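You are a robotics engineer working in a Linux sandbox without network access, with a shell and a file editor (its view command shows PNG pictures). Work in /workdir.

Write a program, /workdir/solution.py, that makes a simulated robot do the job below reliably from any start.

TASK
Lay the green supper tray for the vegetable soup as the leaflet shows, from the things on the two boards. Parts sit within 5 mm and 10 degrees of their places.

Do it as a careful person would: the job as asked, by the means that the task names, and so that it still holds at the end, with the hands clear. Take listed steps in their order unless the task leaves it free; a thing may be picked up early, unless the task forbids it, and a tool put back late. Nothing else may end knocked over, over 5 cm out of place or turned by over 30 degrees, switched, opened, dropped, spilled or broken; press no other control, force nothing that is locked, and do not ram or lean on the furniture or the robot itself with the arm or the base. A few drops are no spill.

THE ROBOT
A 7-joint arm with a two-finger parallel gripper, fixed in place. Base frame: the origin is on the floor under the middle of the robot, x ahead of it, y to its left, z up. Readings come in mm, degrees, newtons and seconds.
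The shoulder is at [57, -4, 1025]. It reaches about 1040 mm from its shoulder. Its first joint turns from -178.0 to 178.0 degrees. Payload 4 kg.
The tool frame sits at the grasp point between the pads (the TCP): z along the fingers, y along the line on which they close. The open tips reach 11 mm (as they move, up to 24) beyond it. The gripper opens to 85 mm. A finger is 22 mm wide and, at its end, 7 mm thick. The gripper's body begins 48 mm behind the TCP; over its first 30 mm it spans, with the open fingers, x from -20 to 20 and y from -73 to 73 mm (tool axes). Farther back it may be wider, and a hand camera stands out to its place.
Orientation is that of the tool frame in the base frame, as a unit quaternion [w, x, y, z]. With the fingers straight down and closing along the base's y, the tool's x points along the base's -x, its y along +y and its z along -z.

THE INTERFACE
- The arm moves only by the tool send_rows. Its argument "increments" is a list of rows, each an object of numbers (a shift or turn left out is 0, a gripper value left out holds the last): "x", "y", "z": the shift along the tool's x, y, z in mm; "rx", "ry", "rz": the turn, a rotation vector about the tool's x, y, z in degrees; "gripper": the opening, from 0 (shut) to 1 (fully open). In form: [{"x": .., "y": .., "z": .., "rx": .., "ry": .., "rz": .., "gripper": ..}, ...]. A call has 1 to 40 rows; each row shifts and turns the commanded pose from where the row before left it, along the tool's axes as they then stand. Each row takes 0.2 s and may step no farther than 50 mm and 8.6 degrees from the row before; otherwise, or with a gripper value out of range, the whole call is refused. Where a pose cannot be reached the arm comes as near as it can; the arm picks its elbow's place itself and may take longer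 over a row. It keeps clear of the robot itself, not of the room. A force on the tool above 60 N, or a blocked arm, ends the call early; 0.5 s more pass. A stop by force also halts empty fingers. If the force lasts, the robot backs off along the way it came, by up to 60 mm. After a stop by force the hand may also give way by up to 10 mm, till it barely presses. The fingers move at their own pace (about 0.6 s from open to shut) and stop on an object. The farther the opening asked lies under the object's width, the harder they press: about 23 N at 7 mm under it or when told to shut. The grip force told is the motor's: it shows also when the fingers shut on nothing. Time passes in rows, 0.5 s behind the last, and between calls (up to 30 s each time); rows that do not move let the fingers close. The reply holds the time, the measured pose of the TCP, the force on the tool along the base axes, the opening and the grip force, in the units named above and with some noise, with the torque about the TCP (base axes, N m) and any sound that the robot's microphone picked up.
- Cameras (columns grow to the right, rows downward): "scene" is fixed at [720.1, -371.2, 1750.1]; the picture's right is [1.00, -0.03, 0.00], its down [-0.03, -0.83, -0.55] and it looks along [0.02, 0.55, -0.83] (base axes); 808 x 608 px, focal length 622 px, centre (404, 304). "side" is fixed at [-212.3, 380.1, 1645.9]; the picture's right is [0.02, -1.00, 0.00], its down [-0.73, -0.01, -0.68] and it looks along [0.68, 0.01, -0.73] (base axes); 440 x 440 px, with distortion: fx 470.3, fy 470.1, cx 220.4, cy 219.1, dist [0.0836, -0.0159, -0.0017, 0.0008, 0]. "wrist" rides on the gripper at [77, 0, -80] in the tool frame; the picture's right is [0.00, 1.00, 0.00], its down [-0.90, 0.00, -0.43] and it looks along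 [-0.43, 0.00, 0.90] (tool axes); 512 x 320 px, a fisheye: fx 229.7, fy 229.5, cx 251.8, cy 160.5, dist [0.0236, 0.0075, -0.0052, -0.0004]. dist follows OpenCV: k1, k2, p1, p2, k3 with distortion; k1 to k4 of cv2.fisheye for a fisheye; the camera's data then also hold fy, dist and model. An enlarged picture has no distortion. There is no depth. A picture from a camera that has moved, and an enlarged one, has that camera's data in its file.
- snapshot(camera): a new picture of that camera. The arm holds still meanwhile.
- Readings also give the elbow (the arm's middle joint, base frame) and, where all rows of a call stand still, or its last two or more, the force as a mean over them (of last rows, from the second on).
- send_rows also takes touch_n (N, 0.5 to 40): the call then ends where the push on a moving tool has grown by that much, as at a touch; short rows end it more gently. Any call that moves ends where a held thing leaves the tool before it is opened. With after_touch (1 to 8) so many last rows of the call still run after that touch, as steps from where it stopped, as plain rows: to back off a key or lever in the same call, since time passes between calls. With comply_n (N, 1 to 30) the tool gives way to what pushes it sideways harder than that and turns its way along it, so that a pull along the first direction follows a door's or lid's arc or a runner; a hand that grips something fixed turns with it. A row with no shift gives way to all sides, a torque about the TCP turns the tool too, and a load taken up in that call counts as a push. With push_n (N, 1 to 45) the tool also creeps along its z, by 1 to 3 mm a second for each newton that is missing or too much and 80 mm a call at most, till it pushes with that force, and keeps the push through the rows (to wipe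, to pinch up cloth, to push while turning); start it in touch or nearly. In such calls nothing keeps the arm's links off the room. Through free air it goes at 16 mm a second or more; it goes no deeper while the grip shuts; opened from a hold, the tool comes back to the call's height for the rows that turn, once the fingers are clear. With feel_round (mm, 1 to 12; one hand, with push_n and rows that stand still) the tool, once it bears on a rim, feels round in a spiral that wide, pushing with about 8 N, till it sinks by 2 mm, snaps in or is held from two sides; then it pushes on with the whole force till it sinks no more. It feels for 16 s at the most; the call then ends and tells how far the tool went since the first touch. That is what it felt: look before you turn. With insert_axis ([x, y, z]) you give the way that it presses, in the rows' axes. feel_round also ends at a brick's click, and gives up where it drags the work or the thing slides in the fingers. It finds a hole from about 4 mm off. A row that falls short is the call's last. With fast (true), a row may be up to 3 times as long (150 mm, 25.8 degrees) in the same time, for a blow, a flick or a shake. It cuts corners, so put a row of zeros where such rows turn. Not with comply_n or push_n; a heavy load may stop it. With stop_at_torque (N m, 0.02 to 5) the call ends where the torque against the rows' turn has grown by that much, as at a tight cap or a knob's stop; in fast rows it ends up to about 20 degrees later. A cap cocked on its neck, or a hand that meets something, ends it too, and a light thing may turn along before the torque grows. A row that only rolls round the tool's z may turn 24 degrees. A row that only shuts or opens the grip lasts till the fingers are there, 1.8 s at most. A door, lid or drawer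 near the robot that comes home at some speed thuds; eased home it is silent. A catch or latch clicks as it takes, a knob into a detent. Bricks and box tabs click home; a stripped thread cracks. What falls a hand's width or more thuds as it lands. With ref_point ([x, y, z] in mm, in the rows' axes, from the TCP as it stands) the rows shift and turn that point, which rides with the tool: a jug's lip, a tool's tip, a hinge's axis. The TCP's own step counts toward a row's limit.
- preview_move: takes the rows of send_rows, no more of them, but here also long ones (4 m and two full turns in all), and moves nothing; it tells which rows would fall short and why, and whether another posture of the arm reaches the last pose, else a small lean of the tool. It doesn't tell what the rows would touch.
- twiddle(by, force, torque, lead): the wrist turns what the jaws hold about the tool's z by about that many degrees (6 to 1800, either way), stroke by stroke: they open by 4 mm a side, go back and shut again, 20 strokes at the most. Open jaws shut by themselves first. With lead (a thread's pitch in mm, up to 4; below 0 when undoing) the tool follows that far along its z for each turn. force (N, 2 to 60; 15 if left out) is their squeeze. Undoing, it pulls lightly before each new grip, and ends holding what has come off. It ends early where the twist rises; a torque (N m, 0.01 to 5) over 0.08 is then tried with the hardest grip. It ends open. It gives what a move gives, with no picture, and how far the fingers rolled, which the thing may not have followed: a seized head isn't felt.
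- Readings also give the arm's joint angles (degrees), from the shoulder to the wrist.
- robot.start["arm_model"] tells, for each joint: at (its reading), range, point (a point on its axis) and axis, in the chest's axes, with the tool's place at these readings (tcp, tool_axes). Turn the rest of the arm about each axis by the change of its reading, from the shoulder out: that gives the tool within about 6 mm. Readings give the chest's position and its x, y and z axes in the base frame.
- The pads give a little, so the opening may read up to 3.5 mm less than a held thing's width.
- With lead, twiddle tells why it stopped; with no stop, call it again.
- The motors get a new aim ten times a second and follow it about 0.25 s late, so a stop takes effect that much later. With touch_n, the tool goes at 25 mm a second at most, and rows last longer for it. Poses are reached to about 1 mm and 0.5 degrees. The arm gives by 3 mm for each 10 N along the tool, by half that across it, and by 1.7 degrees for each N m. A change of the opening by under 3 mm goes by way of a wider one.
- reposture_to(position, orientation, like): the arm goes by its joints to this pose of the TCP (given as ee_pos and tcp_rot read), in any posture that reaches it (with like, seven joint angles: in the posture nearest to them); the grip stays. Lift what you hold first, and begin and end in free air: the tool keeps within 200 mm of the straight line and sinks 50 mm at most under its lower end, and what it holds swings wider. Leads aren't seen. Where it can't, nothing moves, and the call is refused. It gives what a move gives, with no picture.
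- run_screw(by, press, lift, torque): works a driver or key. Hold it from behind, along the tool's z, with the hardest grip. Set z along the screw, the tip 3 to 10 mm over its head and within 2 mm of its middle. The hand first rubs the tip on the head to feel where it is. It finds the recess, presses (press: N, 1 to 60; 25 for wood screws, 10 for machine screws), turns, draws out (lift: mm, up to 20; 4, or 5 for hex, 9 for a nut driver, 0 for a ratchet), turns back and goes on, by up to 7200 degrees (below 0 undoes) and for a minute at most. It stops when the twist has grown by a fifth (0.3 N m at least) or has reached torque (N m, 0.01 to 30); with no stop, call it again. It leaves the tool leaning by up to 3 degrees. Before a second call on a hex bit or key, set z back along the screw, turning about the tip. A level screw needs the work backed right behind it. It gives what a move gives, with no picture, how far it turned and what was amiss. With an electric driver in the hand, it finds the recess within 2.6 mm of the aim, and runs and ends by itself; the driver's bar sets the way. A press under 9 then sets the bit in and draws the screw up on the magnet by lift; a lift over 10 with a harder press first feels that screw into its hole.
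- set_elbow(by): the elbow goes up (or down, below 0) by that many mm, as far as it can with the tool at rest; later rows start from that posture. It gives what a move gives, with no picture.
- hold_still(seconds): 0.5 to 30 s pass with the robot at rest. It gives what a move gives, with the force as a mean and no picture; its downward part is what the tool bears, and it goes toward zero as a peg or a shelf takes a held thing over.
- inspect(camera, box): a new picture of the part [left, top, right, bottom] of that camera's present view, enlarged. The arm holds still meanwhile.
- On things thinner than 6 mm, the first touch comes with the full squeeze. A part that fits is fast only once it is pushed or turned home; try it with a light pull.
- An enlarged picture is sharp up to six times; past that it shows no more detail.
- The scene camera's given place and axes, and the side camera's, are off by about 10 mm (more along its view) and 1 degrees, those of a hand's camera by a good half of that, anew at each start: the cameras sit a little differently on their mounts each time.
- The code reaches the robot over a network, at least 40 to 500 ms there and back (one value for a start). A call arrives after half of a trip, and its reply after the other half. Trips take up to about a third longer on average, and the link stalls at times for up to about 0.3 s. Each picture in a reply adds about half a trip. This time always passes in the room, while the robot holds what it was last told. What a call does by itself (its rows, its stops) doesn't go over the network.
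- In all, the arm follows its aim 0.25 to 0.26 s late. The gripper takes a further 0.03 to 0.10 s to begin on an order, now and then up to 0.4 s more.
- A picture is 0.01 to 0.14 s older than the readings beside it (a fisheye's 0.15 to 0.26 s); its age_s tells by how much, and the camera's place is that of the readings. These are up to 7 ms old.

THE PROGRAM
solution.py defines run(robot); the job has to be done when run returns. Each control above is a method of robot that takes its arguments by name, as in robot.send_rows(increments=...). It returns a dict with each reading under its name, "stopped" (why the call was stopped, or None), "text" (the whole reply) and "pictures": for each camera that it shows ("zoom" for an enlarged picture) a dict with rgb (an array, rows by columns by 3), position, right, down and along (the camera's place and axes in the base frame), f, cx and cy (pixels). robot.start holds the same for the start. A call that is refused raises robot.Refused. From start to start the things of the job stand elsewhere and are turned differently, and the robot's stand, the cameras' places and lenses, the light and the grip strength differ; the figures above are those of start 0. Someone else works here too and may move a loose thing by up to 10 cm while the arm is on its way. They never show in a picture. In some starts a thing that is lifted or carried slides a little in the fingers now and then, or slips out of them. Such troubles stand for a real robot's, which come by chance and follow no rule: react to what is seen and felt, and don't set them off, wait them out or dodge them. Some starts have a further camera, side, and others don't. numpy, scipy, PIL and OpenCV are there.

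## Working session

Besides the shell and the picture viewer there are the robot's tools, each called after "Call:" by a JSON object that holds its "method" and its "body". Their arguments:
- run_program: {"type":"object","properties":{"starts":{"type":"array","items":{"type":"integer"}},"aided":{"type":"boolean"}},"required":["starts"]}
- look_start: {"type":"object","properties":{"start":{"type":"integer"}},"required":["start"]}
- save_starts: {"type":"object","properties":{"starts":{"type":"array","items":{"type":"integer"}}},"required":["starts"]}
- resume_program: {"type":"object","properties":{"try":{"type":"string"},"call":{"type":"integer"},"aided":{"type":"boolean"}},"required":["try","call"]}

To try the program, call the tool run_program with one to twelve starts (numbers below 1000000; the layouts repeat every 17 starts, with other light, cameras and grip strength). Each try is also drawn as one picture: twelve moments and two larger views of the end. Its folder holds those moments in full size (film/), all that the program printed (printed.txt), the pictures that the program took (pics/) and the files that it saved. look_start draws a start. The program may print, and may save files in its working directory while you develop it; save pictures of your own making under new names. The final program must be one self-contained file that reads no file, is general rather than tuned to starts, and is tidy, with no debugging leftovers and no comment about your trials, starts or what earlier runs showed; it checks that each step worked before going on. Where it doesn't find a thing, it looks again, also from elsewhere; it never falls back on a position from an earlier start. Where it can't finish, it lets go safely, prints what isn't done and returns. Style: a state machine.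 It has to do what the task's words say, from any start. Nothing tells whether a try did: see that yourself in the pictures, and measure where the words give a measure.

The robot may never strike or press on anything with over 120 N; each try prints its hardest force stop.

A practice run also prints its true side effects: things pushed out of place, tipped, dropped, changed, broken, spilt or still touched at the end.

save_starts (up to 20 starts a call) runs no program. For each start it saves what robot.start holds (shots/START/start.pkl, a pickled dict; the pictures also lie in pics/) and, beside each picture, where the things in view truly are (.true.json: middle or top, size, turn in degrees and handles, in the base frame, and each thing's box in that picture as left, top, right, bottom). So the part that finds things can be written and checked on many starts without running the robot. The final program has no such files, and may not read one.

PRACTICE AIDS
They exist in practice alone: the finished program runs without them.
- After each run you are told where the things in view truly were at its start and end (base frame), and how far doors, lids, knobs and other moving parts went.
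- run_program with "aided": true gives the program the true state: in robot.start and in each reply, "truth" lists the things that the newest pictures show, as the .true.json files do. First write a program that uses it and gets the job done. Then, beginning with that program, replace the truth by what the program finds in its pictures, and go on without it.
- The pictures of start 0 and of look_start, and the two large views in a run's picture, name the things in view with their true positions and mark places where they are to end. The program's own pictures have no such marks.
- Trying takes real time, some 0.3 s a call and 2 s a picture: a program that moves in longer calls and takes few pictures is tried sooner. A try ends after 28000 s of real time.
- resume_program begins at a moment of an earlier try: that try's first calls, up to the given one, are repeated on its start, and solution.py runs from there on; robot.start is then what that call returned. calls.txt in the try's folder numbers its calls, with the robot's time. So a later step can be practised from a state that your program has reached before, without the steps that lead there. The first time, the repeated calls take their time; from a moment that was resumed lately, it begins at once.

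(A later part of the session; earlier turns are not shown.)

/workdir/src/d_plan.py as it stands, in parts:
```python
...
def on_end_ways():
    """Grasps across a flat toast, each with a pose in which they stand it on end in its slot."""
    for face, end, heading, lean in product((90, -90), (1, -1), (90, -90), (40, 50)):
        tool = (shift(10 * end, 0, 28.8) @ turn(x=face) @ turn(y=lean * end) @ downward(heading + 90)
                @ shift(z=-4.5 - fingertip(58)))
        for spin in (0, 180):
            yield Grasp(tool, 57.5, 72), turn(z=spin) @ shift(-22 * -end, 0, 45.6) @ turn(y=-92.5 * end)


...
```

```bash
cd /workdir; cat src/g_watch.py
```

```text
# ---------------------------------------------------------------- looking

TABLE_HEIGHT = 730.0                   # until the survey has measured it
SIGHT = CAMERA_IN_TOOL @ turn(x=14)    # looks into the middle of what the fingers leave free
SIGHT_PITCH = angle_between(SIGHT[:3, 2], UP)
SURE = 0.72                            # a share of edges that a displaced shape does not reach
LOOSE = 5, 5, 5, 6, 6, 5               # the spread of a fit in which a thing may lean


def lying_poses(shape):
    """The ways in which a thing may rest, standing first."""
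    fallen = {'pot': [turn(y=90)], 'cruet': [turn(y=90)], 'toast': [turn(x=90), turn(y=92.5)]}
    return [shift()] + fallen.get(shape.kind, [])


class Watcher:
    """Moves the hand camera about and keeps the world's things up to date from its pictures."""

    def __init__(self, robot, arm, world):
        self.robot, self.arm, self.world = robot, arm, world
        self.lens = robot.start['pictures']['wrist']
        self.mount, self.white = shift(), np.full(3, 200.0)

    def picture(self, target, radius):
        """An enlarged picture of all within a radius of the target, from where the hand is."""
        local = apply(inverse(self.arm.tool @ CAMERA_IN_TOOL @ self.mount), target)
        centre, focal = np.array([self.lens['cx'], self.lens['cy']]), self.lens['f']
        limits = centre - [0.78 * focal, centre[1]], centre + [0.78 * focal, 0.68 * focal]
        middle = centre + focal * np.radians(angle_between(local, UP)) * unit(local[:2])
        middle = np.clip(middle, limits[0] + 30, limits[1] - 30)
        half = focal * np.arctan(radius / np.linalg.norm(local))
        part = np.clip([middle - half, middle + half], *limits).astype(int).ravel().tolist()
        picture = Picture(self.robot.inspect(camera='wrist', box=part)['pictures']['zoom'], self.arm.gap)
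        picture.pose, picture.white = picture.given @ self.mount, self.white
        return picture

    def go(self, tool):
        self.arm.travel(Relief(self.world).route(self.arm.aim, tool, hand_shape(round(self.arm.gap)).points))

    def viewpoint(self, target, away, aside=0, slant=0):
        """A clear pose within reach from which the camera sees the target; None if there is none."""
        relief, hand = Relief(self.world), hand_shape(round(self.arm.gap)).points
        changes = product((0, -25, 25, -50, 50, -80, 80), (0, 10, 20, 30, 40, -15), (0, 40, 80))
        for turned, steeper, farther in sorted(changes, key=lambda c: abs(c[0]) / 2 + abs(c[1]) + c[2] / 5):
            tool = downward(bearing(target) + aside + turned, SIGHT_PITCH + slant + steeper)
            tool = shift(*(target - apply(tool @ SIGHT, (0, 0, away + farther)))) @ tool
            if reach_margin(tool) > 8 and relief.above(apply(tool, hand), relief.roof).min() > 10:
                return tool
        return None

    def views(self, target, away, ways=((0, 0),), radius=None):
        """Pictures of a target from each (aside, slant) that the arm can take."""
        pictures = []
        for way in ways:
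            tool = self.viewpoint(target, away, *way)
            if tool is not None:
                self.go(tool)
                pictures.append(self.picture(target, radius or 0.62 * away))
        return pictures

    def tidy_arm(self, target):
        """Brings a stray elbow back, high above the target."""
        high = self.viewpoint(target, 350) if self.arm.askew else None
        if high is not None:
            self.go(high)
            self.arm.reposture(high)

    def all_round(self, target, away):
        return self.views(target, away, ((0, 0), (-60, 18), (60, 18)))

    # ------------------------------------------------------------ the first survey

    def tray_in(self, pictures, centre, radius):
        return search(Thing('tray', TRAY, shift()), pictures, [],
                      lambda spots: np.full(len(spots), self.world.table), centre, radius)

    def glimpse_tray(self):
        """Roughly where the tray is: by the fixed camera, or else by looking round with the hand."""
        rows, columns = self.robot.start['pictures']['scene']['rgb'].shape[:2]
        scene = Picture(self.robot.inspect(camera='scene', box=[0, 0, columns, rows])['pictures']['zoom'])
        scene.white = white_of([scene])
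        match = self.tray_in([scene], SHOULDER + [350, 0, 0], 800)
        for direction in (0, 40, -40, 80, -80):
            if match.colour > 0.55 and match.edges > 0.25:
                return match.thing
            spot = apply(turn(z=direction), (600, 0, self.world.table))
            self.arm.reposture(self.viewpoint(spot, 420))
            pictures = self.views(spot, 420, radius=1000)
            pictures[0].white = white_of(pictures)
            match = self.tray_in(pictures, spot, 400)
        raise Setback('the green tray is not to be seen')

    def survey(self, stagger):
        """Calibrates the hand camera on the tablecloth, then finds the tray, the boards and the parts."""
        world = self.world
        glimpse = self.glimpse_tray()
        self.arm.reposture(self.viewpoint(glimpse.middle, 340, 0, 14))
        self.arm.open_to(FULL_OPENING)
        along = glimpse.pose[:3, 0] * np.sign(np.cross(glimpse.middle, glimpse.pose[:3, 0])[2])
        pictures = []
        for sideways, aside, slant in ((-330, 10, 10), (0, -70, -10), (0, 0, 10), (0, 70, 0), (330, 0, 10)):
            target = glimpse.middle + along * (sideways + stagger)
            pictures += self.views(target, 340, [(aside + stagger / 4, slant)], radius=1000)
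        self.white = white_of(pictures)
        for picture in pictures:
            picture.white = self.white
        calibration = calibrate(pictures, world.table)
        if calibration is None:
            raise Setback('the pictures of the tablecloth do not agree')
        self.mount, world.table = calibration
        match = self.tray_in(pictures, glimpse.middle, 130)
        if not match.good:
            raise Setback('the green tray is not where it was glimpsed')
        world.tray, world.boards, world.ribs, world.parts = match.thing, [], [], {}
        if world.tray.pose[:3, 1] @ world.tray.middle < 0:    # the diner sits on the robot's side
            world.tray.pose = world.tray.pose @ turn(z=180)
        self.find_boards(pictures)
        self.find_parts()

    def find_boards(self, pictures):
        world = self.world
        for _ in range(2):
            match = search(Thing('board', BOARD, shift()), pictures, [],
                           lambda spots: np.where(vacant(spots, world.supports, 90), world.table, np.nan),
                           world.tray.middle, 520, keep=6)
            if match.edges < 0.4 or match.colour < 0.25:
                raise Setback('a board is not to be seen')
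            world.boards.append(match.thing)

    def find_parts(self):
        world = self.world
        scenes = [(board, self.views(board.middle, 320, ((0, 0), (50, 15), (-50, 15)))) for board in world.boards]
        for name, shape in SHAPES.items():
            part, others = Thing(name, shape, shift()), world.others(None)
            matches = []
            for board, pictures in scenes:
                if not any(match.good and match.edges > 0.55 for match in matches):
                    def floor(spots):
                        return np.where(vacant(spots, [board], 0), np.nan, self.free_floor(spots, others))

                    matches.append(search(part, pictures, others, floor, board.middle, 170))
            match = best_of(matches)
            part.pose = match.thing.pose
            if not match.good and not self.find(part, [thing.middle for thing in world.supports]):
                raise Setback(f'the {name} is not to be seen')
            world.parts[name] = part
            if shape is TOAST:
                world.ribs.append(Thing('ribs', RIBS, part.pose))
            scenes.sort(key=lambda scene: distance(scene[0].pose, part.pose))

    # ------------------------------------------------------------ keeping track

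    def free_floor(self, spots, others):
        return np.where(vacant(spots, others, 6), self.world.floor(spots), np.nan)

    def confirm(self, thing, pictures):
        """Fits a resting thing anew, where it was or as far off as someone may have pushed it."""
        others = self.world.others(thing)
        match = track(thing, pictures, others, thing.sliding)
        if match.edges < SURE or not match.good:
            def floor(spots):
                return np.full(len(spots), self.world.table) if thing.shape is TRAY else self.free_floor(spots, others)

            elsewhere = search(thing, pictures, others, floor, thing.middle, 115, keep=3)
            if elsewhere.good and (not match.good or elsewhere.quality > match.quality + 0.05):
                match = elsewhere
        if match.good:
            pose = match.thing.pose
            if thing.period == 180 and pose[:3, 0] @ thing.pose[:3, 0] < 0:
                pose = pose @ turn(z=180)
            self.world.put(thing, pose)
        return match.good

    def doubtful(self, thing, pictures):
        """Whether pictures that should show a thing well do not."""
        match = judge(thing, pictures, self.world.others(thing))
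        return match.sight > 0.55 * len(pictures) and match.edges < 0.33

    def refresh(self, pictures, but=None):
        """Follows up every thing that the pictures show to have left its spot."""
        for thing in [self.world.tray, *self.world.others(but)]:
            if self.doubtful(thing, pictures) and not self.confirm(thing, pictures) and thing.shape is not TRAY:
                self.find(thing, [thing.middle])

    def settle(self, part):
        """A close look from three sides at a part that may lean; tells whether it was seen."""
        pictures, others = self.all_round(part.middle, 240), self.world.others(part)
        match = track(part, pictures, others, LOOSE)
        if match.good:
            part.pose = match.thing.pose
            corners = apply(part.pose, part.shape.corners)
            sunk = corners[:, 2].min() - self.world.floor(corners).max()
            if part.lean < 3 and abs(sunk) < 3:
                level = shift(*part.middle) @ swing(part.pose[:3, 2], UP) @ shift(*-part.middle) @ part.pose
                part.pose = shift(z=self.world.floor(corners).max() - level[2, 3]) @ level
                part.pose = refine(part, pictures, others, part.sliding).pose
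            self.refresh(pictures, but=part)
        return match.good

    def find(self, part, spots):
        """Looks for a part, standing or fallen, about each spot in turn; tells whether it was found."""
        world, others = self.world, self.world.others(part)
        relief = Relief(world, without=part)

        def on_things(points):
            tops = points[:, 2] - relief.above(points, relief.maps[0])
            return np.where(vacant(points, others, 6), np.nan, np.maximum(tops, world.floor(points)))

        for spot in spots:
            spot = np.append(spot[:2], world.table + 20)
            pictures = self.all_round(spot, 310)
            matches = [Match(part, 0.0, 0.0, 0.0)]
            if len(world.parts) == len(SHAPES):
                matches.append(track(replace(part, pose=world.place_of(part)), pictures, others, LOOSE))
            for floor, pose in product((lambda points: self.free_floor(points, others), on_things),
                                       lying_poses(part.shape)):
                if not any(match.good and match.edges > 0.6 for match in matches):
                    matches.append(search(replace(part, pose=pose), pictures, others, floor, spot, 170, loose=True))
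            match = best_of(matches)
            if match.quality > 0.42:
                was, part.pose = part.pose, match.thing.pose
                if self.settle(part):
                    return True
                part.pose = was
        return False
```

```bash
cd /workdir; cat src/h_job.py
```

```text
# ---------------------------------------------------------------- the job

MAX_SETBACKS = 7                   # for each part, and for the survey
AIM, TOLERANCE = 2.8, 4.4          # how well a part is to be laid; how far off it may stay at last
AIM_ANGLE, TOLERANCE_ANGLE = 5, 8.5


class Job:
    """The state machine: each state is a method that returns the next one."""

    def __init__(self, robot):
        self.robot, self.arm, self.world = robot, Arm(robot), World(TABLE_HEIGHT)
        self.watcher = Watcher(robot, self.arm, self.world)
        self.todo = list(LEAFLET)
        self.setbacks, self.layings = Counter(), Counter()
        self.part = self.plan = None
        self.pictures = []       # of the part as it stands
        self.source = None       # the tool's pose when it took the part
        self.held = None         # the part's pose in the tool's frame, while it is in the hand
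        self.way_out = []        # poses that take the fingers clear of the part
        self.trail = []          # spots where a dropped part may lie
        self.reviews = 0

    def run(self):
        state = self.survey
        while state:
            try:
                state = state()
            except (Setback, self.robot.Refused) as trouble:
                name = self.part.name if self.part else 'survey'
                print(f'{name}: {trouble}')
                self.setbacks[name] += 1
                if state in (self.give_up, self.withdraw):
                    state = self.withdraw if state == self.give_up else self.report
                else:
                    state = self.recover if self.setbacks[name] < MAX_SETBACKS else self.give_up

    # ------------------------------------------------------------ states

    def survey(self):
        self.watcher.survey(stagger=(0, 60, -60)[self.setbacks['survey'] % 3])
        return self.next_step

    def next_step(self):
        if not self.todo:
            return self.review
        self.part = self.world.parts[self.todo[0]]
        return self.look

    def look(self):
        """Finds the part as it now stands; it is either laid, or to be picked."""
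        part, watcher = self.part, self.watcher
        watcher.tidy_arm(part.middle)
        self.arm.open_to(FULL_OPENING)
        self.pictures = watcher.views(part.middle, 240)
        if self.trail or not watcher.confirm(part, self.pictures):
            near = [part.middle + offset for offset in circle(180, 0, count=4)]
            if not watcher.find(part, self.trail + [part.middle] + near):
                raise Setback('it is not to be seen')
            self.trail, self.pictures = [], []
        else:
            watcher.refresh(self.pictures, but=part)
        if self.is_laid(part):
            self.todo.remove(part.name)
            return self.next_step
        if self.layings[part.name] >= MAX_SETBACKS:
            return self.give_up
        return self.choose_grasp

    def choose_grasp(self):
        plans = plans_for(self.world, self.part)
        for plan in plans[2 * (self.setbacks[self.part.name] // 2):][:12]:
            pick = self.part.pose @ plan.grasp.tool
            place = self.world.place_of(self.part) @ plan.twist @ plan.grasp.tool
            if plan.score > -15 and self.arm.can_follow([shift(z=70) @ pick, pick, shift(z=70) @ pick,
                                                         shift(z=70) @ place, place]):
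                self.plan = plan
                return self.reach
        raise Setback('the hand cannot get at it')

    def reach(self):
        """Over the part, a second look, and down round it."""
        arm, part, grasp = self.arm, self.part, self.plan.grasp
        arm.open_to(grasp.opening)
        self.watcher.go(self.way_from(part.pose @ grasp.tool)[-1])
        picture, was = self.watcher.picture(part.middle, part.shape.radius + 45), part.pose
        if not self.watcher.confirm(part, [picture]) or self.has_moved(part, was):
            raise Setback('it is no longer where it was')
        part.pose = refine(part, self.pictures + [picture], self.world.others(part), part.sliding).pose
        pick = part.pose @ grasp.tool
        backed, hover = self.way_from(pick)
        arm.settle(hover)
        self.way_out = [hover]
        if not arm.feel(backed, 5, 4):
            raise Setback('the fingers met something on the way down')
        self.way_out = [backed, hover]
        arm.settle(backed)
        if not arm.feel(pick, 3, 4) and distance(arm.tool, pick) > 2.5:
            raise Setback('the fingers met something beside it')
        return self.grip

    def grip(self):
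        arm, part, grasp = self.arm, self.part, self.plan.grasp
        self.source = arm.tool.copy()
        arm.open_to(grasp.width - 4.5 if part.shape is TOAST else 0)
        if not self.holds() or arm.gap > grasp.width + 5:
            raise Setback(f'the fingers closed to {arm.gap:.0f} mm, not {grasp.width:.0f}')
        x, _, z = (inverse(arm.tool) @ part.pose @ grasp.tool)[:3, 3]
        self.held = shift(x, 0, z) @ inverse(grasp.tool) @ grasp.tilt
        self.trail = [part.middle]
        self.way_out = [shift(z=28) @ arm.aim]
        arm.move(*self.way_out, speed=80)
        self.watch_hand()
        return self.carry

    def carry(self):
        """To above the place, where it looks at the part in the hand and at what it is to stand on."""
        arm, part, base = self.arm, self.part, self.world.base_of(self.part)
        self.way_out = []
        for _ in range(3):
            over = self.over(self.seat())
            self.carry_to(over)
            arm.settle(over)
            picture = self.watch_hand()
            if judge(base, [picture], self.world.others(base)).edges < 0.3:
                was = base.pose
                self.watcher.confirm(base, [self.watcher.picture(base.middle, 1000)])
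                if not self.has_moved(base, was):
                    base.pose = was
            if distance(self.over(self.seat()), over) < 12:
                return self.set_down
        raise Setback('it keeps shifting')

    def set_down(self):
        arm, part = self.arm, self.part
        # After a setback it tries a little to one side, a new one each time.
        misses = self.setbacks[part.name, 'rim']
        seat = shift(*apply(turn(z=137 * misses), (1.3 * (misses > 1), 0, 0))) @ self.seat()
        self.way_out = [self.over(seat)]
        arm.settle(self.over(seat))
        for _ in range(3):    # a touch high up may be no more than rubbing on a socket's wall
            before = arm.tool[2, 3]
            untouched = arm.feel(shift(z=4) @ seat, 3, 3) and arm.feel(shift(z=-8) @ seat, 1, 2.5)
            self.check_hold()
            if untouched or arm.tool[2, 3] < seat[2, 3] + 4 or arm.tool[2, 3] > before - 1:
                break
        if untouched:
            raise Setback('nothing bears it at its place')
        if arm.tool[2, 3] - seat[2, 3] > 13:    # less than that is a slide in the fingers
            self.watch_hand()
            if arm.tool[2, 3] - self.seat()[2, 3] > 10:
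                self.setbacks[part.name, 'rim'] += 1
                raise Setback('it stops short of its place')
        return self.release

    def release(self):
        part, twist = self.part, self.plan.twist
        self.let_go(self.world.place_of(part) @ twist)
        if part.lean < 45:
            part.pose = self.world.place_of(part)
            self.layings[part.name] += 1
        return self.look

    def review(self):
        """A last look at the whole tray; what is no longer in its place is laid again."""
        world, watcher = self.world, self.watcher
        self.part, self.reviews = world.tray, self.reviews + 1
        pictures = watcher.all_round(world.tray.middle, 300)
        watcher.confirm(world.tray, pictures)
        unseen = [name for name in LEAFLET if not watcher.confirm(world.parts[name], pictures)
                  and not watcher.settle(world.parts[name])]
        self.todo = [name for name in LEAFLET
                     if name in unseen or not self.lies_within(world.parts[name], TOLERANCE, TOLERANCE_ANGLE)]
        if self.todo and self.reviews < 3 and not any(world.load_of(world.parts[name]) for name in self.todo):
            return self.next_step
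        return self.withdraw

    def recover(self):
        """Back to free air, and on from where things now stand."""
        arm = self.arm
        if self.part is None:
            return self.survey
        if self.part is self.world.tray:
            return self.review
        if self.held is not None and self.holds():
            arm.move(*self.way_out or [shift(z=20) @ arm.aim], speed=80)
            return self.put_back if self.setbacks[self.part.name] % 3 == 0 else self.carry
        if self.held is not None:
            self.trail = list(np.linspace(apply(arm.tool @ self.held, self.part.shape.middle), self.trail[0], 3))
            self.held, self.way_out = None, [shift(z=40) @ arm.aim]
        elif self.way_out:
            arm.open_to(self.plan.grasp.opening)
        self.leave()
        return self.look

    def put_back(self):
        """Returns the part to where it was taken from, to start afresh."""
        arm, grasp = self.arm, self.plan.grasp
        self.carry_to(shift(z=35) @ self.source)
        self.way_out = [arm.aim]
        arm.feel(shift(z=-3) @ self.source, 1.5, 2.5)
        self.check_hold()
        self.let_go(self.source @ inverse(grasp.tool))
        self.part.pose = self.source @ inverse(grasp.tool)
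        return self.look

    def give_up(self):
        if self.held is not None and self.holds():
            self.arm.move(shift(z=20) @ self.arm.aim, speed=80)
            self.put_back()
        return self.withdraw

    def withdraw(self):
        """Takes the hand clear of everything."""
        arm = self.arm
        if self.held is not None and self.holds():
            arm.feel(shift(z=self.world.table - arm.aim[2, 3]) @ arm.aim, 2, 2.5)
        if self.held is not None or self.way_out:
            arm.open_to(self.plan.grasp.opening)
        self.leave()
        arm.move(shift(z=max(0, self.world.table + 230 - arm.aim[2, 3])) @ arm.aim)
        return self.report

    def report(self):
        print('Not done: ' + ', '.join(self.todo) + '.' if self.todo else 'The tray is laid.')

    # ------------------------------------------------------------ what the states share

    def lies_within(self, part, length, angle):
        off, turned = self.world.misplacement(part)
        return off <= length and turned <= angle

    def is_laid(self, part):
        """The more often a part has been laid, the less closely it has to lie."""
        patience = min(max(self.layings[part.name] - 1, 0) / 2, 1)
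        return self.lies_within(part, AIM + patience * (TOLERANCE - AIM),
                                AIM_ANGLE + patience * (TOLERANCE_ANGLE - AIM_ANGLE))

    @staticmethod
    def has_moved(thing, was):
        return np.linalg.norm(thing.middle - apply(was, thing.shape.middle)) > 4.5 or \
            thing.turns and abs(wrap(yaw(thing.pose) - yaw(was))) > 5

    def way_from(self, tool):
        """Out of a grasp along the pads, then up till the hand is above the part."""
        backed = backed_off(tool)
        lowest = apply(backed, hand_shape(round(self.arm.gap)).corners)[:, 2].min()
        top = apply(self.part.pose, self.part.shape.corners)[:, 2].max()
        return [backed, shift(z=max(8, top + 14 - lowest)) @ backed]

    def leave(self):
        way, self.way_out = self.way_out, []
        if way and not self.arm.move(*way, speed=70):
            raise Setback('the hand cannot back off')

    def holds(self):
        return self.arm.squeeze > 2.5 and self.arm.gap > max(1.5, self.plan.grasp.width - 7)

    def check_hold(self):
        if not self.holds():
            raise Setback('it slipped out of the fingers')

    def carry_to(self, goal):
        arm = self.arm
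        legs = Relief(self.world, without=self.part).carrying_route(
            arm.aim, goal, hand_shape(round(arm.gap)).points, apply(self.held, self.part.shape.points))
        try:
            arm.travel(legs, speed=120)
        finally:
            self.check_hold()

    def watch_hand(self):
        """Measures how the part now lies between the pads."""
        arm, part = self.arm, self.part
        self.check_hold()
        part.pose = arm.tool @ self.held
        picture = self.watcher.picture(part.middle, part.shape.radius + 25)
        pads = arm.tool @ shift(z=fingertip(arm.gap) - 8)
        pads = pads @ turn(y=np.degrees(np.arctan2(-pads[2, 0], -pads[2, 2])))
        pinched = self.plan.grasp.width < 5
        spread = np.array([1, 0.4, 7, 1.5 if pinched else 0.5, 1.5 if part.shape is TOAST else 4, 1.5 if pinched else 0.7])
        for widening in (1, (5, 2, 2, 3, 5, 3)):
            match = track(part, [picture], self.world.others(part), spread * widening, pads)
            if match.good and match.edges > 0.5:
                part.pose = match.thing.pose
                self.held = inverse(arm.tool) @ part.pose
                return picture
        raise Setback('it is not to be seen in the hand')

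    def drop(self, goal):
        """How far the hand has to follow a part that it holds tilted, as that settles about its lowest point."""
        corners, tilt = self.part.shape.corners, self.plan.grasp.tilt
        lowest = corners[apply(tilt, corners)[:, 2].argmin()]
        return goal[:3, :3] @ (apply(tilt, lowest) - lowest)

    def seat(self):
        """The tool's pose at which the held part touches down on its place."""
        goal = self.world.place_of(self.part) @ self.plan.twist
        return shift(*-self.drop(goal)) @ goal @ self.plan.grasp.tilt @ inverse(self.held)

    def over(self, seat):
        base = self.world.base_of(self.part)
        return shift(z=base.shape.height + 16 - LEAFLET[self.part.name][1][2, 3]) @ seat

    def let_go(self, goal):
        arm, opening, drop = self.arm, release_opening(self.plan.grasp), self.drop(goal)
        self.held, self.trail = None, []
        if np.linalg.norm(drop) > 1:
            arm.open_to(opening - 5)
            arm.send([shift(*drop * share) @ arm.aim for share in np.arange(1, 9) / 8],
                     np.linspace(opening - 5, opening + 3, 8))
        else:
            arm.open_to(opening)
        self.part.pose = goal
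        self.way_out = self.way_from(arm.aim)
        self.leave()


def run(robot):
    Job(robot).run()
```

```bash
cd /workdir; cat dev/hooks.py dev/build.sh dev/log.sh dev/tr.py dev/plantest.py dev/lib.py dev/data.py
```

```text
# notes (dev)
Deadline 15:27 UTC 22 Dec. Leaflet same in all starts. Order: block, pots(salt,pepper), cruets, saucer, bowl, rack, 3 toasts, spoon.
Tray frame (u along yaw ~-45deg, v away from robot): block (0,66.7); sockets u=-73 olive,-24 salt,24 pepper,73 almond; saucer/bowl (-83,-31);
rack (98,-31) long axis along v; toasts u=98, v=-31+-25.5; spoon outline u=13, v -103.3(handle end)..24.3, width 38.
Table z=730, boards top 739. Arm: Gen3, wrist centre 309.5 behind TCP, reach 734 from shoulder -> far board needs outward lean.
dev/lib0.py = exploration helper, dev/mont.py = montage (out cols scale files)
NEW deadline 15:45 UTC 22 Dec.
Pixel convention: subtract 0.5 from cx,cy. wrist inspect -> 512x512 pinhole, same axes, off-centre cx,cy. Arm settles ~1 s after a move: add still rows before pictures.
snapshot/inspect replies hold no readings. Commanded pose persists between calls (track it); never command unreachable poses.
Mount calibration from cloth patches (dev/cam.py calibrate) residual .15mm; start0 mount = [-.85,-.65,-9.1,.11,.14,-.12]
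Geometry: block 200x54x26 sockets d38.5 (u=+-73) d33.5 (+-24) depth~20.5; rack base 90x54x6, 4 fins 11.7 wide pitch 25.5, chamfer from z24 to ridge 3 wide at z31;
toast 96x11x58 (sides +-45.5, +-47.5 at z45, top arc), ribs on board 62x8x14; cruet r18 z0-70, r9 z91-102, cap r10.6 z102-116, label z31-59; pot r15.5 z0-50, r12.5 z58, top 61;
bowl r52 z54 foot r24; saucer r61 z20; spoon lies bowl-up, handle end down on board.


# ---- DEV HOOKS
import pickle, time, traceback
NAMES={'cruet block':'cruet block','salt pot':'salt pot','pepper pot':'pepper pot','olive oil cruet':'olive oil cruet','almond oil cruet':'almond oil cruet','yellow saucer':'saucer','yellow bowl':'bowl','toast rack':'toast rack','yellow spoon':'spoon','green supper tray':'tray'}
DEV=dict(pics=[],lines=[],truth=[],t=0,job=None,state='',trace=[])
def dlog(*a): DEV['lines'].append(f"{DEV['t']:6.1f} "+' '.join(str(x) for x in a))
def terr(th):
    c=[t for t in DEV['truth'] if NAMES.get(t['name'])==th.name or (t['name']=='toast half' and th.shape is TOAST)]
    if not c: return ''
    mid=apply(th.pose,(0,0,{'spoon':11,'saucer':10,'tray':8}.get(th.shape.kind,th.shape.height/2))); t=min(c,key=lambda t:np.linalg.norm(mid-t['centre']))
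    return f"ERR {(mid-t['centre']).round(1)} tilt {th.lean:.0f}/{t['tilt']}"+(f" yaw {wrap(yaw(th.pose)-t['yaw']+(90 if th.shape.kind=='rack' else 0),180):.1f}" if th.turns else '')
def wrapf(owner,name,after):
    f=owner[name] if isinstance(owner,dict) else getattr(owner,name)
    def g(*a,**k):
        t=time.process_time(); r=f(*a,**k); after(r,time.process_time()-t,*a,**k); return r
    if isinstance(owner,dict): owner[name]=g
    else: setattr(owner,name,g)
def _read(r,dt,arm,reply):
    DEV['t']=reply['time']; DEV['truth']=reply.get('truth') or DEV['truth']
    DEV['trace'].append((reply['time'],DEV['state'],arm.tool.copy(),arm.gap,arm.squeeze,arm.force,arm.joints,reply.get('truth')))
    extra=[l for l in reply['text'].split('\n') if not l.startswith(('time','ee_pos','tcp_rot','contact_f','moment','finger_gap','grasp_f','joint','elbow','chest','stopped in row','mean force'))]
    if extra or reply['stopped']: dlog('   !!',(reply['stopped'] or '')[:70],str(extra)[:200],reply['ee_pos'],reply['contact_force'])
wrapf(Arm,'read',_read)
def _pic(p,dt,w,*a):
    DEV['pics'].append(dict(t=DEV['t'],state=DEV['state'],jpg=cv2.imencode('.jpg',p.rgb,[1,95,cv2.IMWRITE_JPEG_SAMPLING_FACTOR,cv2.IMWRITE_JPEG_SAMPLING_FACTOR_444])[1],given=p.given,f=p.focal,c=p.centre,gap=w.arm.gap,tool=w.arm.tool.copy(),mount=w.mount,white=w.white,truth=DEV['truth'],table=w.world.table,
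        things=[(t.name,t.pose.copy()) for t in w.world.supports+w.world.others(None)])); dlog('   pic',len(DEV['pics'])-1)
wrapf(Watcher,'picture',_pic)
def _m(tag):
    def f(m,dt,th,pics,*a,**k):
        if tag=='search' or not any(fr.name=='search' for fr in traceback.extract_stack()):
            dlog(f"   {tag} {th.name} n{len(pics)} {m.edges:.2f}/{m.colour:.2f}/{m.sight:.1f}",'' if m.good else 'NOTGOOD',f"at {m.thing.middle.round(1)} lean {m.thing.lean:.0f}"+(f" moved {np.linalg.norm(m.thing.middle-th.middle):.1f}" if tag=='track' else ''),terr(m.thing),f'{dt:.1f}s')
    return f
wrapf(globals(),'search',_m('search')); wrapf(globals(),'track',_m('track'))
wrapf(globals(),'calibrate',lambda r,dt,*a:dlog('   calibrate',None if r is None else (r[0][:3,3].round(1),rotation_vector(r[0]).round(2),round(r[1],1))))
wrapf(Arm,'can_follow',lambda r,dt,*a:r or dlog('   CANNOT FOLLOW'))
wrapf(Arm,'reposture',lambda r,dt,a,g:dlog('   reposture',np.round(a.joints)))
wrapf(Watcher,'doubtful',lambda r,dt,w,th,p:r and dlog('   DOUBT',th.name))
def _state(name):
    f=getattr(Job,name)
    def g(self):
        DEV['state']=f"{self.part.name if self.part else ''} {name}"; a=self.arm; x=''
        if name=='reach': x=f"score {self.plan.score:.1f} pick {hand_angles(self.part.pose@self.plan.grasp.tool)[0]:.0f} {hand_angles(self.part.pose@self.plan.grasp.tool)[1].round()} place {hand_angles(self.world.place_of(self.part)@self.plan.twist@self.plan.grasp.tool)[0]:.0f}"
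        if name=='release': x=f"seat err {(a.tool[:3,3]-self.seat()[:3,3]).round(1)} F {a.force}"
        if name=='release': DEV['out']=unit((a.tool[:3,3]-self.world.place_of(self.part)[:3,3])*[1,1,0]) if self.plan.grasp.width<5 else unit(a.tool[:3,0]*[1,1,0])
        if name in('next_step','choose_grasp') and self.part and self.part.name in LEAFLET: o=DEV.get('out',UP); d=self.part.pose[:3,3]-self.world.place_of(self.part)[:3,3]; x=f"misplaced {np.round(self.world.misplacement(self.part),1)} out/side {d@o:.1f} {d@np.cross(UP,o):.1f} {terr(self.part)}"
        if name!='next_step' or x: dlog(DEV['state'],f'gap {a.gap} sq {a.squeeze}',x)
        try: return f(self)
        except (Setback,self.robot.Refused) as e: dlog('SETBACK',e); raise
    setattr(Job,name,g)
for _n in 'survey next_step look choose_grasp reach grip carry set_down release review recover put_back give_up withdraw'.split(): _state(_n)
def run(robot):
    job=Job(robot)
    try: job.run()
    finally:
        if job.world.tray and len(job.world.parts)==12: dlog('FINAL',[(n[:6],*np.round(job.world.misplacement(job.world.parts[n]),1).tolist()) for n in LEAFLET])
        print('t',DEV['t'],'cpu',round(time.process_time()),'relaid',[n for n,k in job.layings.items() if k>1])
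        open('log.txt','w').write('\n'.join(DEV['lines'])+'\n'); pickle.dump(DEV['pics'],open('pics.pkl','wb')); pickle.dump(DEV['trace'],open('trace.pkl','wb'))
wrapf(Relief,'carrying_route',lambda r,dt,rel,s,g,h,l:dlog('   route',[(*apply(p,l.mean(0))[:2].round().astype(int).tolist(),int(apply(p,l)[:,2].min()-730)) for p in r[1][::max(1,len(r[1])//7)]],f'{dt:.1f}s'))
#!/bin/sh
cd /workdir; cat src/[a-z]_*.py > solution.py; [ "$1" = dev ] && cat dev/hooks.py >> solution.py; python -c "import solution" 
#!/bin/sh
# short view of a run's log
grep -v "   pic\| look gap\| grip gap\| carry gap\| set_down gap\|as much as was\|choose_grasp" $1/log.txt | sed 's/gap [0-9.]* sq [0-9.]*//; s/ at \[[^]]*\]//; s/  */ /g' | cut -c1-${2:-170}
from dev.lib import *
T=pickle.load(open(sys.argv[1]+'/trace.pkl','rb'))
for t,st,tool,gap,sq,F,j,truth in T:
    if any(float(a)<=t<=float(b) for a,b in zip(sys.argv[2::2],sys.argv[3::2])):
        x=''
        if truth:
            q=min([q for q in truth if q['name'] in NAMES or 'toast half' in q['name']],key=lambda q:np.linalg.norm(tool[:3,3]-q['centre'])); x=f"{q['name']} {q['centre']} in hand {apply(inverse(tool),q['centre']).round(1)} tilt {q['tilt']}"
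        print(t,st,tool[:3,3].round(1),round(hand_angles(tool)[0]),'gap',gap,'sq',sq,F,x)
from dev.lib import *
import json
def show(w,th):
    t=time.time(); P=plans_for(w,th)
    if not P: print(th.name,'NO PLAN'); return
    p=P[0]; pick=th.pose@p.grasp.tool; place=w.place_of(th)@p.twist@p.grasp.tool; rel=Relief(w,th); g=p.grasp
    cl=[rel.clearance(apply(x,hand_shape(round(o)).points)) for x,o in((pick,g.opening),(place,release_opening(g)))]
    load=apply(inverse(g.tool)@g.tilt,th.shape.points); t1=time.time()
    r=rel.carrying_route(shift(z=28)@pick,shift(z=w.base_of(th).shape.height+16-LEAFLET[th.name][1][2,3])@place,hand_shape(round(g.width)).points,load)[1]
    T=inverse(w.tray.pose)
    print(f'{th.name[:9]:9s} {p.score:5.1f} h{hand_angles(pick)[0]:4.0f}>{hand_angles(place)[0]:4.0f} lean {np.linalg.norm(hand_angles(pick)[1]):2.0f}>{np.linalg.norm(hand_angles(place)[1]):2.0f} cl',np.round(cl,1),' '.join('%d,%d,%d'%(*apply(T@q,load.mean(0))[:2],apply(q,load)[:,2].min()-730) for q in r[::max(1,len(r)//6)]),f'{t1-t:.1f}+{time.time()-t1:.1f}s')
    return p
for k in sys.argv[1:]:
    w=world_from(json.load(open(f'shots/{k}/pics/000_scene.true.json'))['things']); print('layout',k)
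    w.ribs=[Thing('r',RIBS,t.pose) for t in w.parts.values() if t.shape is TOAST]
    for n in LEAFLET:
        th=w.parts[n]; show(w,th)
        if n in('near toast','far toast'):
            th.pose=w.boards[1].pose@shift(-60,20,14.4)@turn(z=70)@turn(x=90); p=show(w,th)
            if p: th.pose=w.place_of(th)@p.twist; print('   on end z',(apply(th.pose,TOAST.corners)[:,2].min()-w.place_of(th)[2,3]).round(1),apply(p.twist,TOAST.middle).round(1)); show(w,th)
        if n in('salt pot','almond oil cruet'):
            th.pose=w.boards[1].pose@shift(-30,70,9+(15.5 if 'pot' in n else 18))@turn(z=170)@turn(y=90); show(w,th)
        th.pose=w.place_of(th)
import glob as _g
for _f in sorted(_g.glob('/workdir/src/[a-z]_*.py')): exec(compile(open(_f).read(),_f,'exec'))
_s=open('/workdir/dev/aided_job.py').read(); exec(_s[:_s.index('def view_pose')])
from dev.data import *
import time
CAL=pickle.load(open('/workdir/dev/calib.pkl','rb'))
def full_pose(t,shape):
    return true_pose(t,shape)
def dataset(r):
    """yields (entry, picture, dict of true things)"""
    L=load(r); w,m,z=CAL[r]; world=world_from([t for e in L[:5] for t in e['truth']][::-1] if 0 else pickle.load(open(f"/workdir/shots/{int(r.split('start')[1])%17}/start.pkl",'rb')) and __import__('json').load(open(f"/workdir/shots/{int(r.split('start')[1])%17}/pics/000_scene.true.json"))['things'])
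    for e in L:
        if e['tag']=='scene': continue
        p=Picture(e['pic'],e['gap']); p.pose=p.given@m; p.white=w
        absorb(world,e['truth']); yield e,p,world
def overlay(p,things,others=(),crop=None,up=1):
    im=cv2.resize(p.rgb,None,fx=up,fy=up,interpolation=cv2.INTER_CUBIC)
    for th in things:
        E=Edges(th,p,[o for o in others if o.name!=th.name],2.0); q=E.weights(0,E.tolerance).max(1) if len(E.points) else []
        for (x,y),s in zip((p.project(E.points)+.5)*up-.5,q): cv2.circle(im,(int(x*8),int(y*8)),8,(int(255*(1-s)),int(255*s),255*(s<.3).item()),-1,cv2.LINE_AA,3)
    if crop is not None:
        c=(p.project(crop.middle)*up).astype(int); h=int(crop.shape.radius*1.25*p.scale(crop.middle)*up)
        im=cv2.getRectSubPix(im,(2*h,2*h),tuple(map(float,c)))
    return im
FLAT=(5,5,0,0,0,5)
import sys,pickle,glob,cv2,numpy as np
sys.path.insert(0,'/workdir')
def load(path):
    L=pickle.load(open(path+'/log.pkl','rb'))
    for e in L:
        if 'jpg' in e['pic']: e['pic']['rgb']=cv2.imdecode(e['pic']['jpg'],1)
    return L
SURVEYS=sorted(glob.glob('/workdir/runs/011_*'))
FULL=sorted(glob.glob('/workdir/runs/009_*')+glob.glob('/workdir/runs/010_*'))
def sheet(ims,out='/workdir/pics/a.png',cols=4,S=450):
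    o=[]
    for im in ims:
        f=S/max(im.shape[:2]); im=cv2.resize(im,None,fx=f,fy=f,interpolation=cv2.INTER_AREA if f<1 else cv2.INTER_CUBIC); c=np.zeros((S,S,3),np.uint8); c[:im.shape[0],:im.shape[1]]=im if im.ndim==3 else im[...,None]; o.append(c)
    while len(o)%cols: o.append(np.zeros((S,S,3),np.uint8))
    cv2.imwrite(out,np.vstack([np.hstack(o[k:k+cols]) for k in range(0,len(o),cols)])[:,:,::-1])
```

View /workdir/start0/pics/000_scene.png

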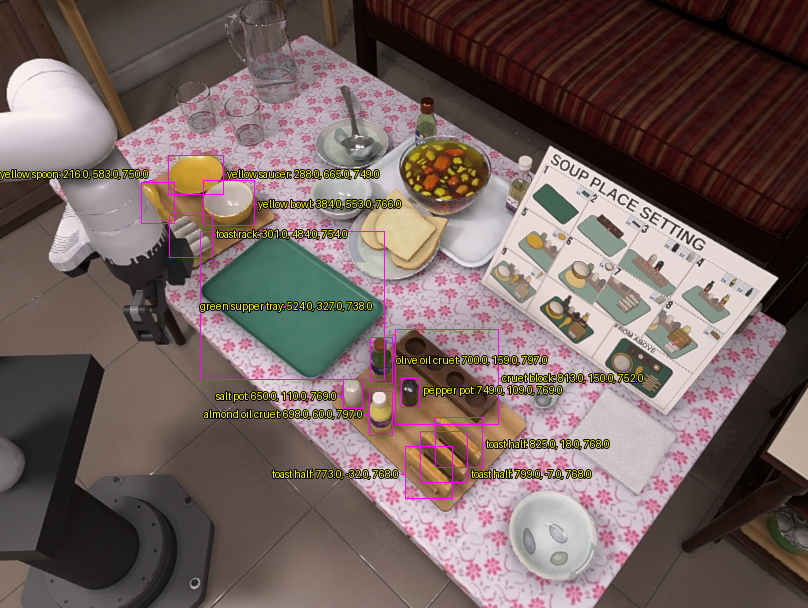

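```bash
cd /workdir; ls pics start0 start0/pics shots; cat shots/0/pics/000_scene.true.json | head -c 3000; python -m dev.plantest 0 2
```

```text
pics:
a.png
b.png
m0.png
m1.png
m2.png
plan2.png
plan6.png
plan_avg.png

shots:
0
1
10
11
12
13
14
15
16
2
3
4
5
6
7
8
9

start0:
pics

start0/pics:
000_scene.json
000_scene.png
000_side.json
000_side.png
000_wrist.json
000_wrist.png
{"time_s": 0.0, "things": [{"name": "green supper tray", "centre": [524.0, 327.0, 738.0], "size": [320.0, 215.0, 16.0], "yaw": -41.0, "tilt": 0, "foot_top_z": [730.0, 746.0], "box": [200, 231, 384, 379]}, {"name": "cruet block", "centre": [813.0, 150.0, 752.0], "size": [200.0, 54.0, 26.0], "yaw": -46.0, "tilt": 0, "foot_top_z": [739.0, 765.0], "box": [395, 329, 498, 424]}, {"name": "olive oil cruet", "centre": [700.0, 159.0, 797.0], "size": [36.0, 36.0, 116.0], "yaw": -46.0, "tilt": 0, "foot_top_z": [739.0, 855.0], "box": [370, 337, 392, 383]}, {"name": "salt pot", "centre": [650.0, 110.0, 769.0], "size": [31.0, 31.0, 61.0], "yaw": -46.0, "tilt": 0, "foot_top_z": [739.0, 800.0], "box": [343, 379, 362, 408]}, {"name": "pepper pot", "centre": [749.0, 109.0, 769.0], "size": [31.0, 31.0, 61.0], "yaw": -46.0, "tilt": 0, "foot_top_z": [739.0, 800.0], "box": [401, 378, 419, 407]}, {"name": "almond oil cruet", "centre": [698.0, 60.0, 797.0], "size": [36.0, 36.0, 116.0], "yaw": -46.0, "tilt": 0, "foot_top_z": [739.0, 855.0], "box": [369, 391, 392, 435]}, {"name": "yellow saucer", "centre": [288.0, 665.0, 749.0], "size": [122.0, 122.0, 20.0], "yaw": -50.0, "tilt": 0, "foot_top_z": [739.0, 759.0], "box": [168, 155, 223, 194]}, {"name": "yellow bowl", "centre": [384.0, 553.0, 766.0], "size": [104.0, 104.0, 54.0], "yaw": -50.0, "tilt": 0, "foot_top_z": [739.0, 793.0], "box": [203, 180, 254, 225]}, {"name": "toast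 rack", "centre": [301.0, 484.0, 754.0], "size": [54.0, 90.0, 31.0], "yaw": 40.0, "tilt": 0, "foot_top_z": [739.0, 770.0], "box": [169, 215, 212, 257]}, {"name": "toast half", "centre": [773.0, -32.0, 768.0], "size": [96.0, 11.0, 58.0], "yaw": -46.0, "tilt": 0, "foot_top_z": [739.0, 797.0], "box": [405, 446, 452, 498]}, {"name": "toast half", "centre": [799.0, -7.0, 768.0], "size": [96.0, 11.0, 58.0], "yaw": -46.0, "tilt": 0, "foot_top_z": [739.0, 797.0], "box": [420, 431, 467, 482]}, {"name": "toast half", "centre": [825.0, 18.0, 768.0], "size": [96.0, 11.0, 58.0], "yaw": -46.0, "tilt": 0, "foot_top_z": [739.0, 797.0], "box": [435, 417, 482, 467]}, {"name": "yellow spoon", "centre": [216.0, 583.0, 750.0], "size": [125.0, 32.0, 38.0], "yaw": -50.0, "tilt": 23, "foot_top_z": [708.0, 792.0], "handles": [[239.0, 555.0, 742.0]], "box": [141, 182, 174, 223]}]}layout 0
cruet blo  19.7 h -46> -41 lean 25>25 cl [ 2 14] 334,55,67 283,57,96 233,59,83 182,60,35 131,62,35 81,63,35 30,65,36 1.6+0.3s
salt pot   28.1 h  -1>   4 lean  0> 0 cl [14  4] 237,-81,36 189,-64,36 136,-56,36 82,-50,23 33,-34,23 -2,3,49 -24,66,49 2.5+0.2s
salt pot   11.9 h -56> -56 lean 45>45 cl [8 4] 299,64,37 243,55,31 187,35,29 131,14,35 75,6,23 20,27,49 2.5+0.2s
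pepper po  25.7 h  -1>   4 lean  0> 0 cl [14  4] 312,-16,111 249,-53,118 199,-46,84 153,-25,36 109,2,34 66,34,49 23,66,60 2.4+0.2s
olive oil  34.5 h  -1> -11 lean  0> 0 cl [14 14] 243,-11,37 190,-12,36 134,-27,36 76,-48,23 21,-58,23 -25,-35,23 -60,30,78 2.3+0.3s
almond oi  34.9 h  -1> -11 lean  0> 0 cl [14 14] 306,-87,37 279,-53,29 250,-21,29 218,5,29 183,27,36 145,44,36 104,58,49 2.3+0.3s
almond oi  22.0 h -56> -71 lean 45>45 cl [14 14] 272,71,36 239,44,34 206,40,32 173,42,28 140,49,36 106,57,49 73,66,51 2.4+0.3s
saucer     23.6 h -20> -11 lean 45>45 cl [ 8 14] -399,99,29 -355,52,75 -302,27,83 -246,8,83 -188,-6,81 -130,-20,37 2.9+0.3s
bowl       35.6 h  70>  64 lean  9> 9 cl [14 14] -254,78,36 -227,61,29 -200,44,36 -172,26,40 -145,9,40 -118,-7,40 -91,-25,40 2.7+0.3s
toast rac  31.3 h 130>  49 lean 10>10 cl [14 14] -271,-28,36 -209,-28,79 -148,-29,80 -86,-29,81 -25,-30,81 35,-30,56 97,-30,30 1.3+0.5s
far toast  17.0 h -46> -42 lean 25>25 cl [4 4] 429,-35,47 383,19,29 333,32,29 283,32,29 231,24,29 180,13,54 128,0,54 1.3+0.4s
far toast  22.7 h  24>-130 lean 40>50 cl [ 8 14] 321,-3,37 284,4,32 247,22,32 210,42,31 173,54,35 136,45,42 99,7,54 0.8+0.3s
   on end z -3.8 [-7.   0.  44.3]
far toast  13.0 h 139> -41 lean 38>55 cl [14  2] 90,-5,54 91,-5,55 92,-5,54 94,-5,55 95,-5,55 96,-5,54 1.8+0.3s
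middle to  15.0 h -46> -42 lean 25>25 cl [4 2] 426,-71,47 376,-65,43 326,-59,42 276,-54,29 226,-48,35 177,-42,54 127,-36,54 1.1+0.4s
near toas  23.5 h -46> -41 lean 10>11 cl [14  2] 422,-107,43 375,-74,43 325,-62,42 274,-57,29 222,-56,50 170,-56,85 118,-58,86 1.7+0.4s
near toas  27.0 h  24>-130 lean 40>50 cl [14 14] 321,-3,37 287,-26,32 253,-45,32 217,-58,31 179,-63,30 140,-63,54 100,-58,80 0.9+0.3s
   on end z -3.8 [-7.   0.  44.3]
near toas   3.0 h 139> -43 lean 47>45 cl [2 2] 90,-56,86 91,-56,88 92,-57,86 94,-57,87 95,-57,87 96,-58,85 97,-58,85 1.7+0.2s
spoon      26.9 h 130>  49 lean 40>40 cl [14 14] -411,-7,37 -343,-14,29 -274,-27,29 -206,-40,35 -137,-50,81 -68,-47,82 1,-31,78 1.2+0.4s
layout 2
cruet blo  21.3 h -48> -47 lean 25>25 cl [ 2 14] 324,54,64 273,56,96 223,58,68 172,59,35 121,61,35 71,63,36 20,65,36 1.5+0.4s
salt pot   28.0 h  -3>  -2 lean  0> 0 cl [14  4] 237,-88,36 189,-70,36 135,-60,36 81,-53,23 32,-36,23 -3,2,49 -24,66,49 2.7+0.2s
salt pot   12.9 h -58> -62 lean 45>45 cl [8 4] 288,60,37 243,54,31 198,40,30 153,22,37 108,7,25 64,6,29 19,26,49 -23,66,50 2.1+0.2s
pepper po  27.6 h  -3>  -2 lean  0> 0 cl [14  4] 308,-19,36 267,20,88 218,38,78 168,49,37 117,56,49 65,62,49 2.4+0.2s
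olive oil  34.4 h -18> -17 lean  0> 0 cl [14 14] 238,-18,37 187,-13,36 134,-16,36 80,-22,23 28,-22,23 -18,-2,41 -58,42,87 2.3+0.3s
almond oi  34.7 h -18> -17 lean  0> 0 cl [14 14] 307,-89,37 281,-56,29 253,-25,29 223,1,29 189,23,36 152,41,36 113,55,49 72,66,49 2.3+0.2s
almond oi  22.8 h -58> -62 lean 45>45 cl [14 14] 261,65,36 228,39,34 194,36,32 161,41,38 128,49,35 95,59,50 1.9+0.2s
saucer     23.9 h -12>  -2 lean 45>45 cl [ 8 14] -422,6,29 -366,-26,77 -309,-36,83 -250,-38,83 -191,-37,81 -131,-34,36 2.1+0.3s
bowl       35.6 h  63>  58 lean  9> 9 cl [14 14] -276,21,37 -246,13,29 -215,4,28 -184,-3,40 -154,-11,40 -123,-19,40 -93,-28,40 2.6+0.2s
toast rac  30.9 h 138>  43 lean 10>10 cl [14 14] -267,-86,36 -204,-92,48 -142,-93,80 -80,-88,81 -20,-75,81 38,-55,67 97,-30,30 0.9+0.3s
far toast  17.9 h -48> -48 lean 20>20 cl [4 4] 425,-29,47 377,25,29 327,37,29 275,35,29 223,25,35 170,12,54 118,-1,54 1.0+0.3s
far toast NO PLAN
middle to  12.0 h 132> 133 lean 10>11 cl [4 2] 424,-65,47 373,-60,43 322,-55,31 271,-50,29 220,-45,35 168,-40,54 117,-35,70 1.1+0.3s
near toas  23.7 h -48> -47 lean 10>11 cl [14  2] 424,-102,43 375,-95,43 325,-89,42 275,-82,29 226,-75,35 176,-69,54 127,-62,54 1.3+0.3s
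near toas  25.6 h  22>-136 lean 40>50 cl [14 14] 315,-5,37 281,-17,31 248,-33,32 216,-51,31 183,-65,30 148,-71,51 110,-64,69 0.7+0.2s
   on end z -3.8 [-7.   0.  44.3]
near toas   0.2 h -47> -45 lean 37>55 cl [2 0] 90,-56,92 91,-56,86 92,-57,80 93,-57,84 94,-57,86 95,-57,92 96,-58,95 97,-58,92 98,-58,93 1.4+0.1s
spoon      26.6 h 138>  43 lean 40>40 cl [14 14] -409,-100,37 -338,-92,29 -266,-89,29 -193,-88,29 -122,-81,81 -53,-61,82 12,-27,63 1.5+0.2s
```

```bash
cd /workdir; sed -i 's/shift(-22 \* -end, 0, 45.6) @ turn(y=-92.5 \* end)/shift(22.5 * end, 0, 45.5) @ turn(y=-87.5 * end)/' src/d_plan.py; sed -i "s/turn(y=92.5)\]/turn(y=87.5)]/" src/g_watch.py; grep -n "87.5" src/*; sh dev/build.sh dev
```

```text
src/d_plan.py:265:            yield Grasp(tool, 57.5, 72), turn(z=spin) @ shift(22.5 * end, 0, 45.5) @ turn(y=-87.5 * end)
src/g_watch.py:14:    fallen = {'pot': [turn(y=90)], 'cruet': [turn(y=90)], 'toast': [turn(x=90), turn(y=87.5)]}
```

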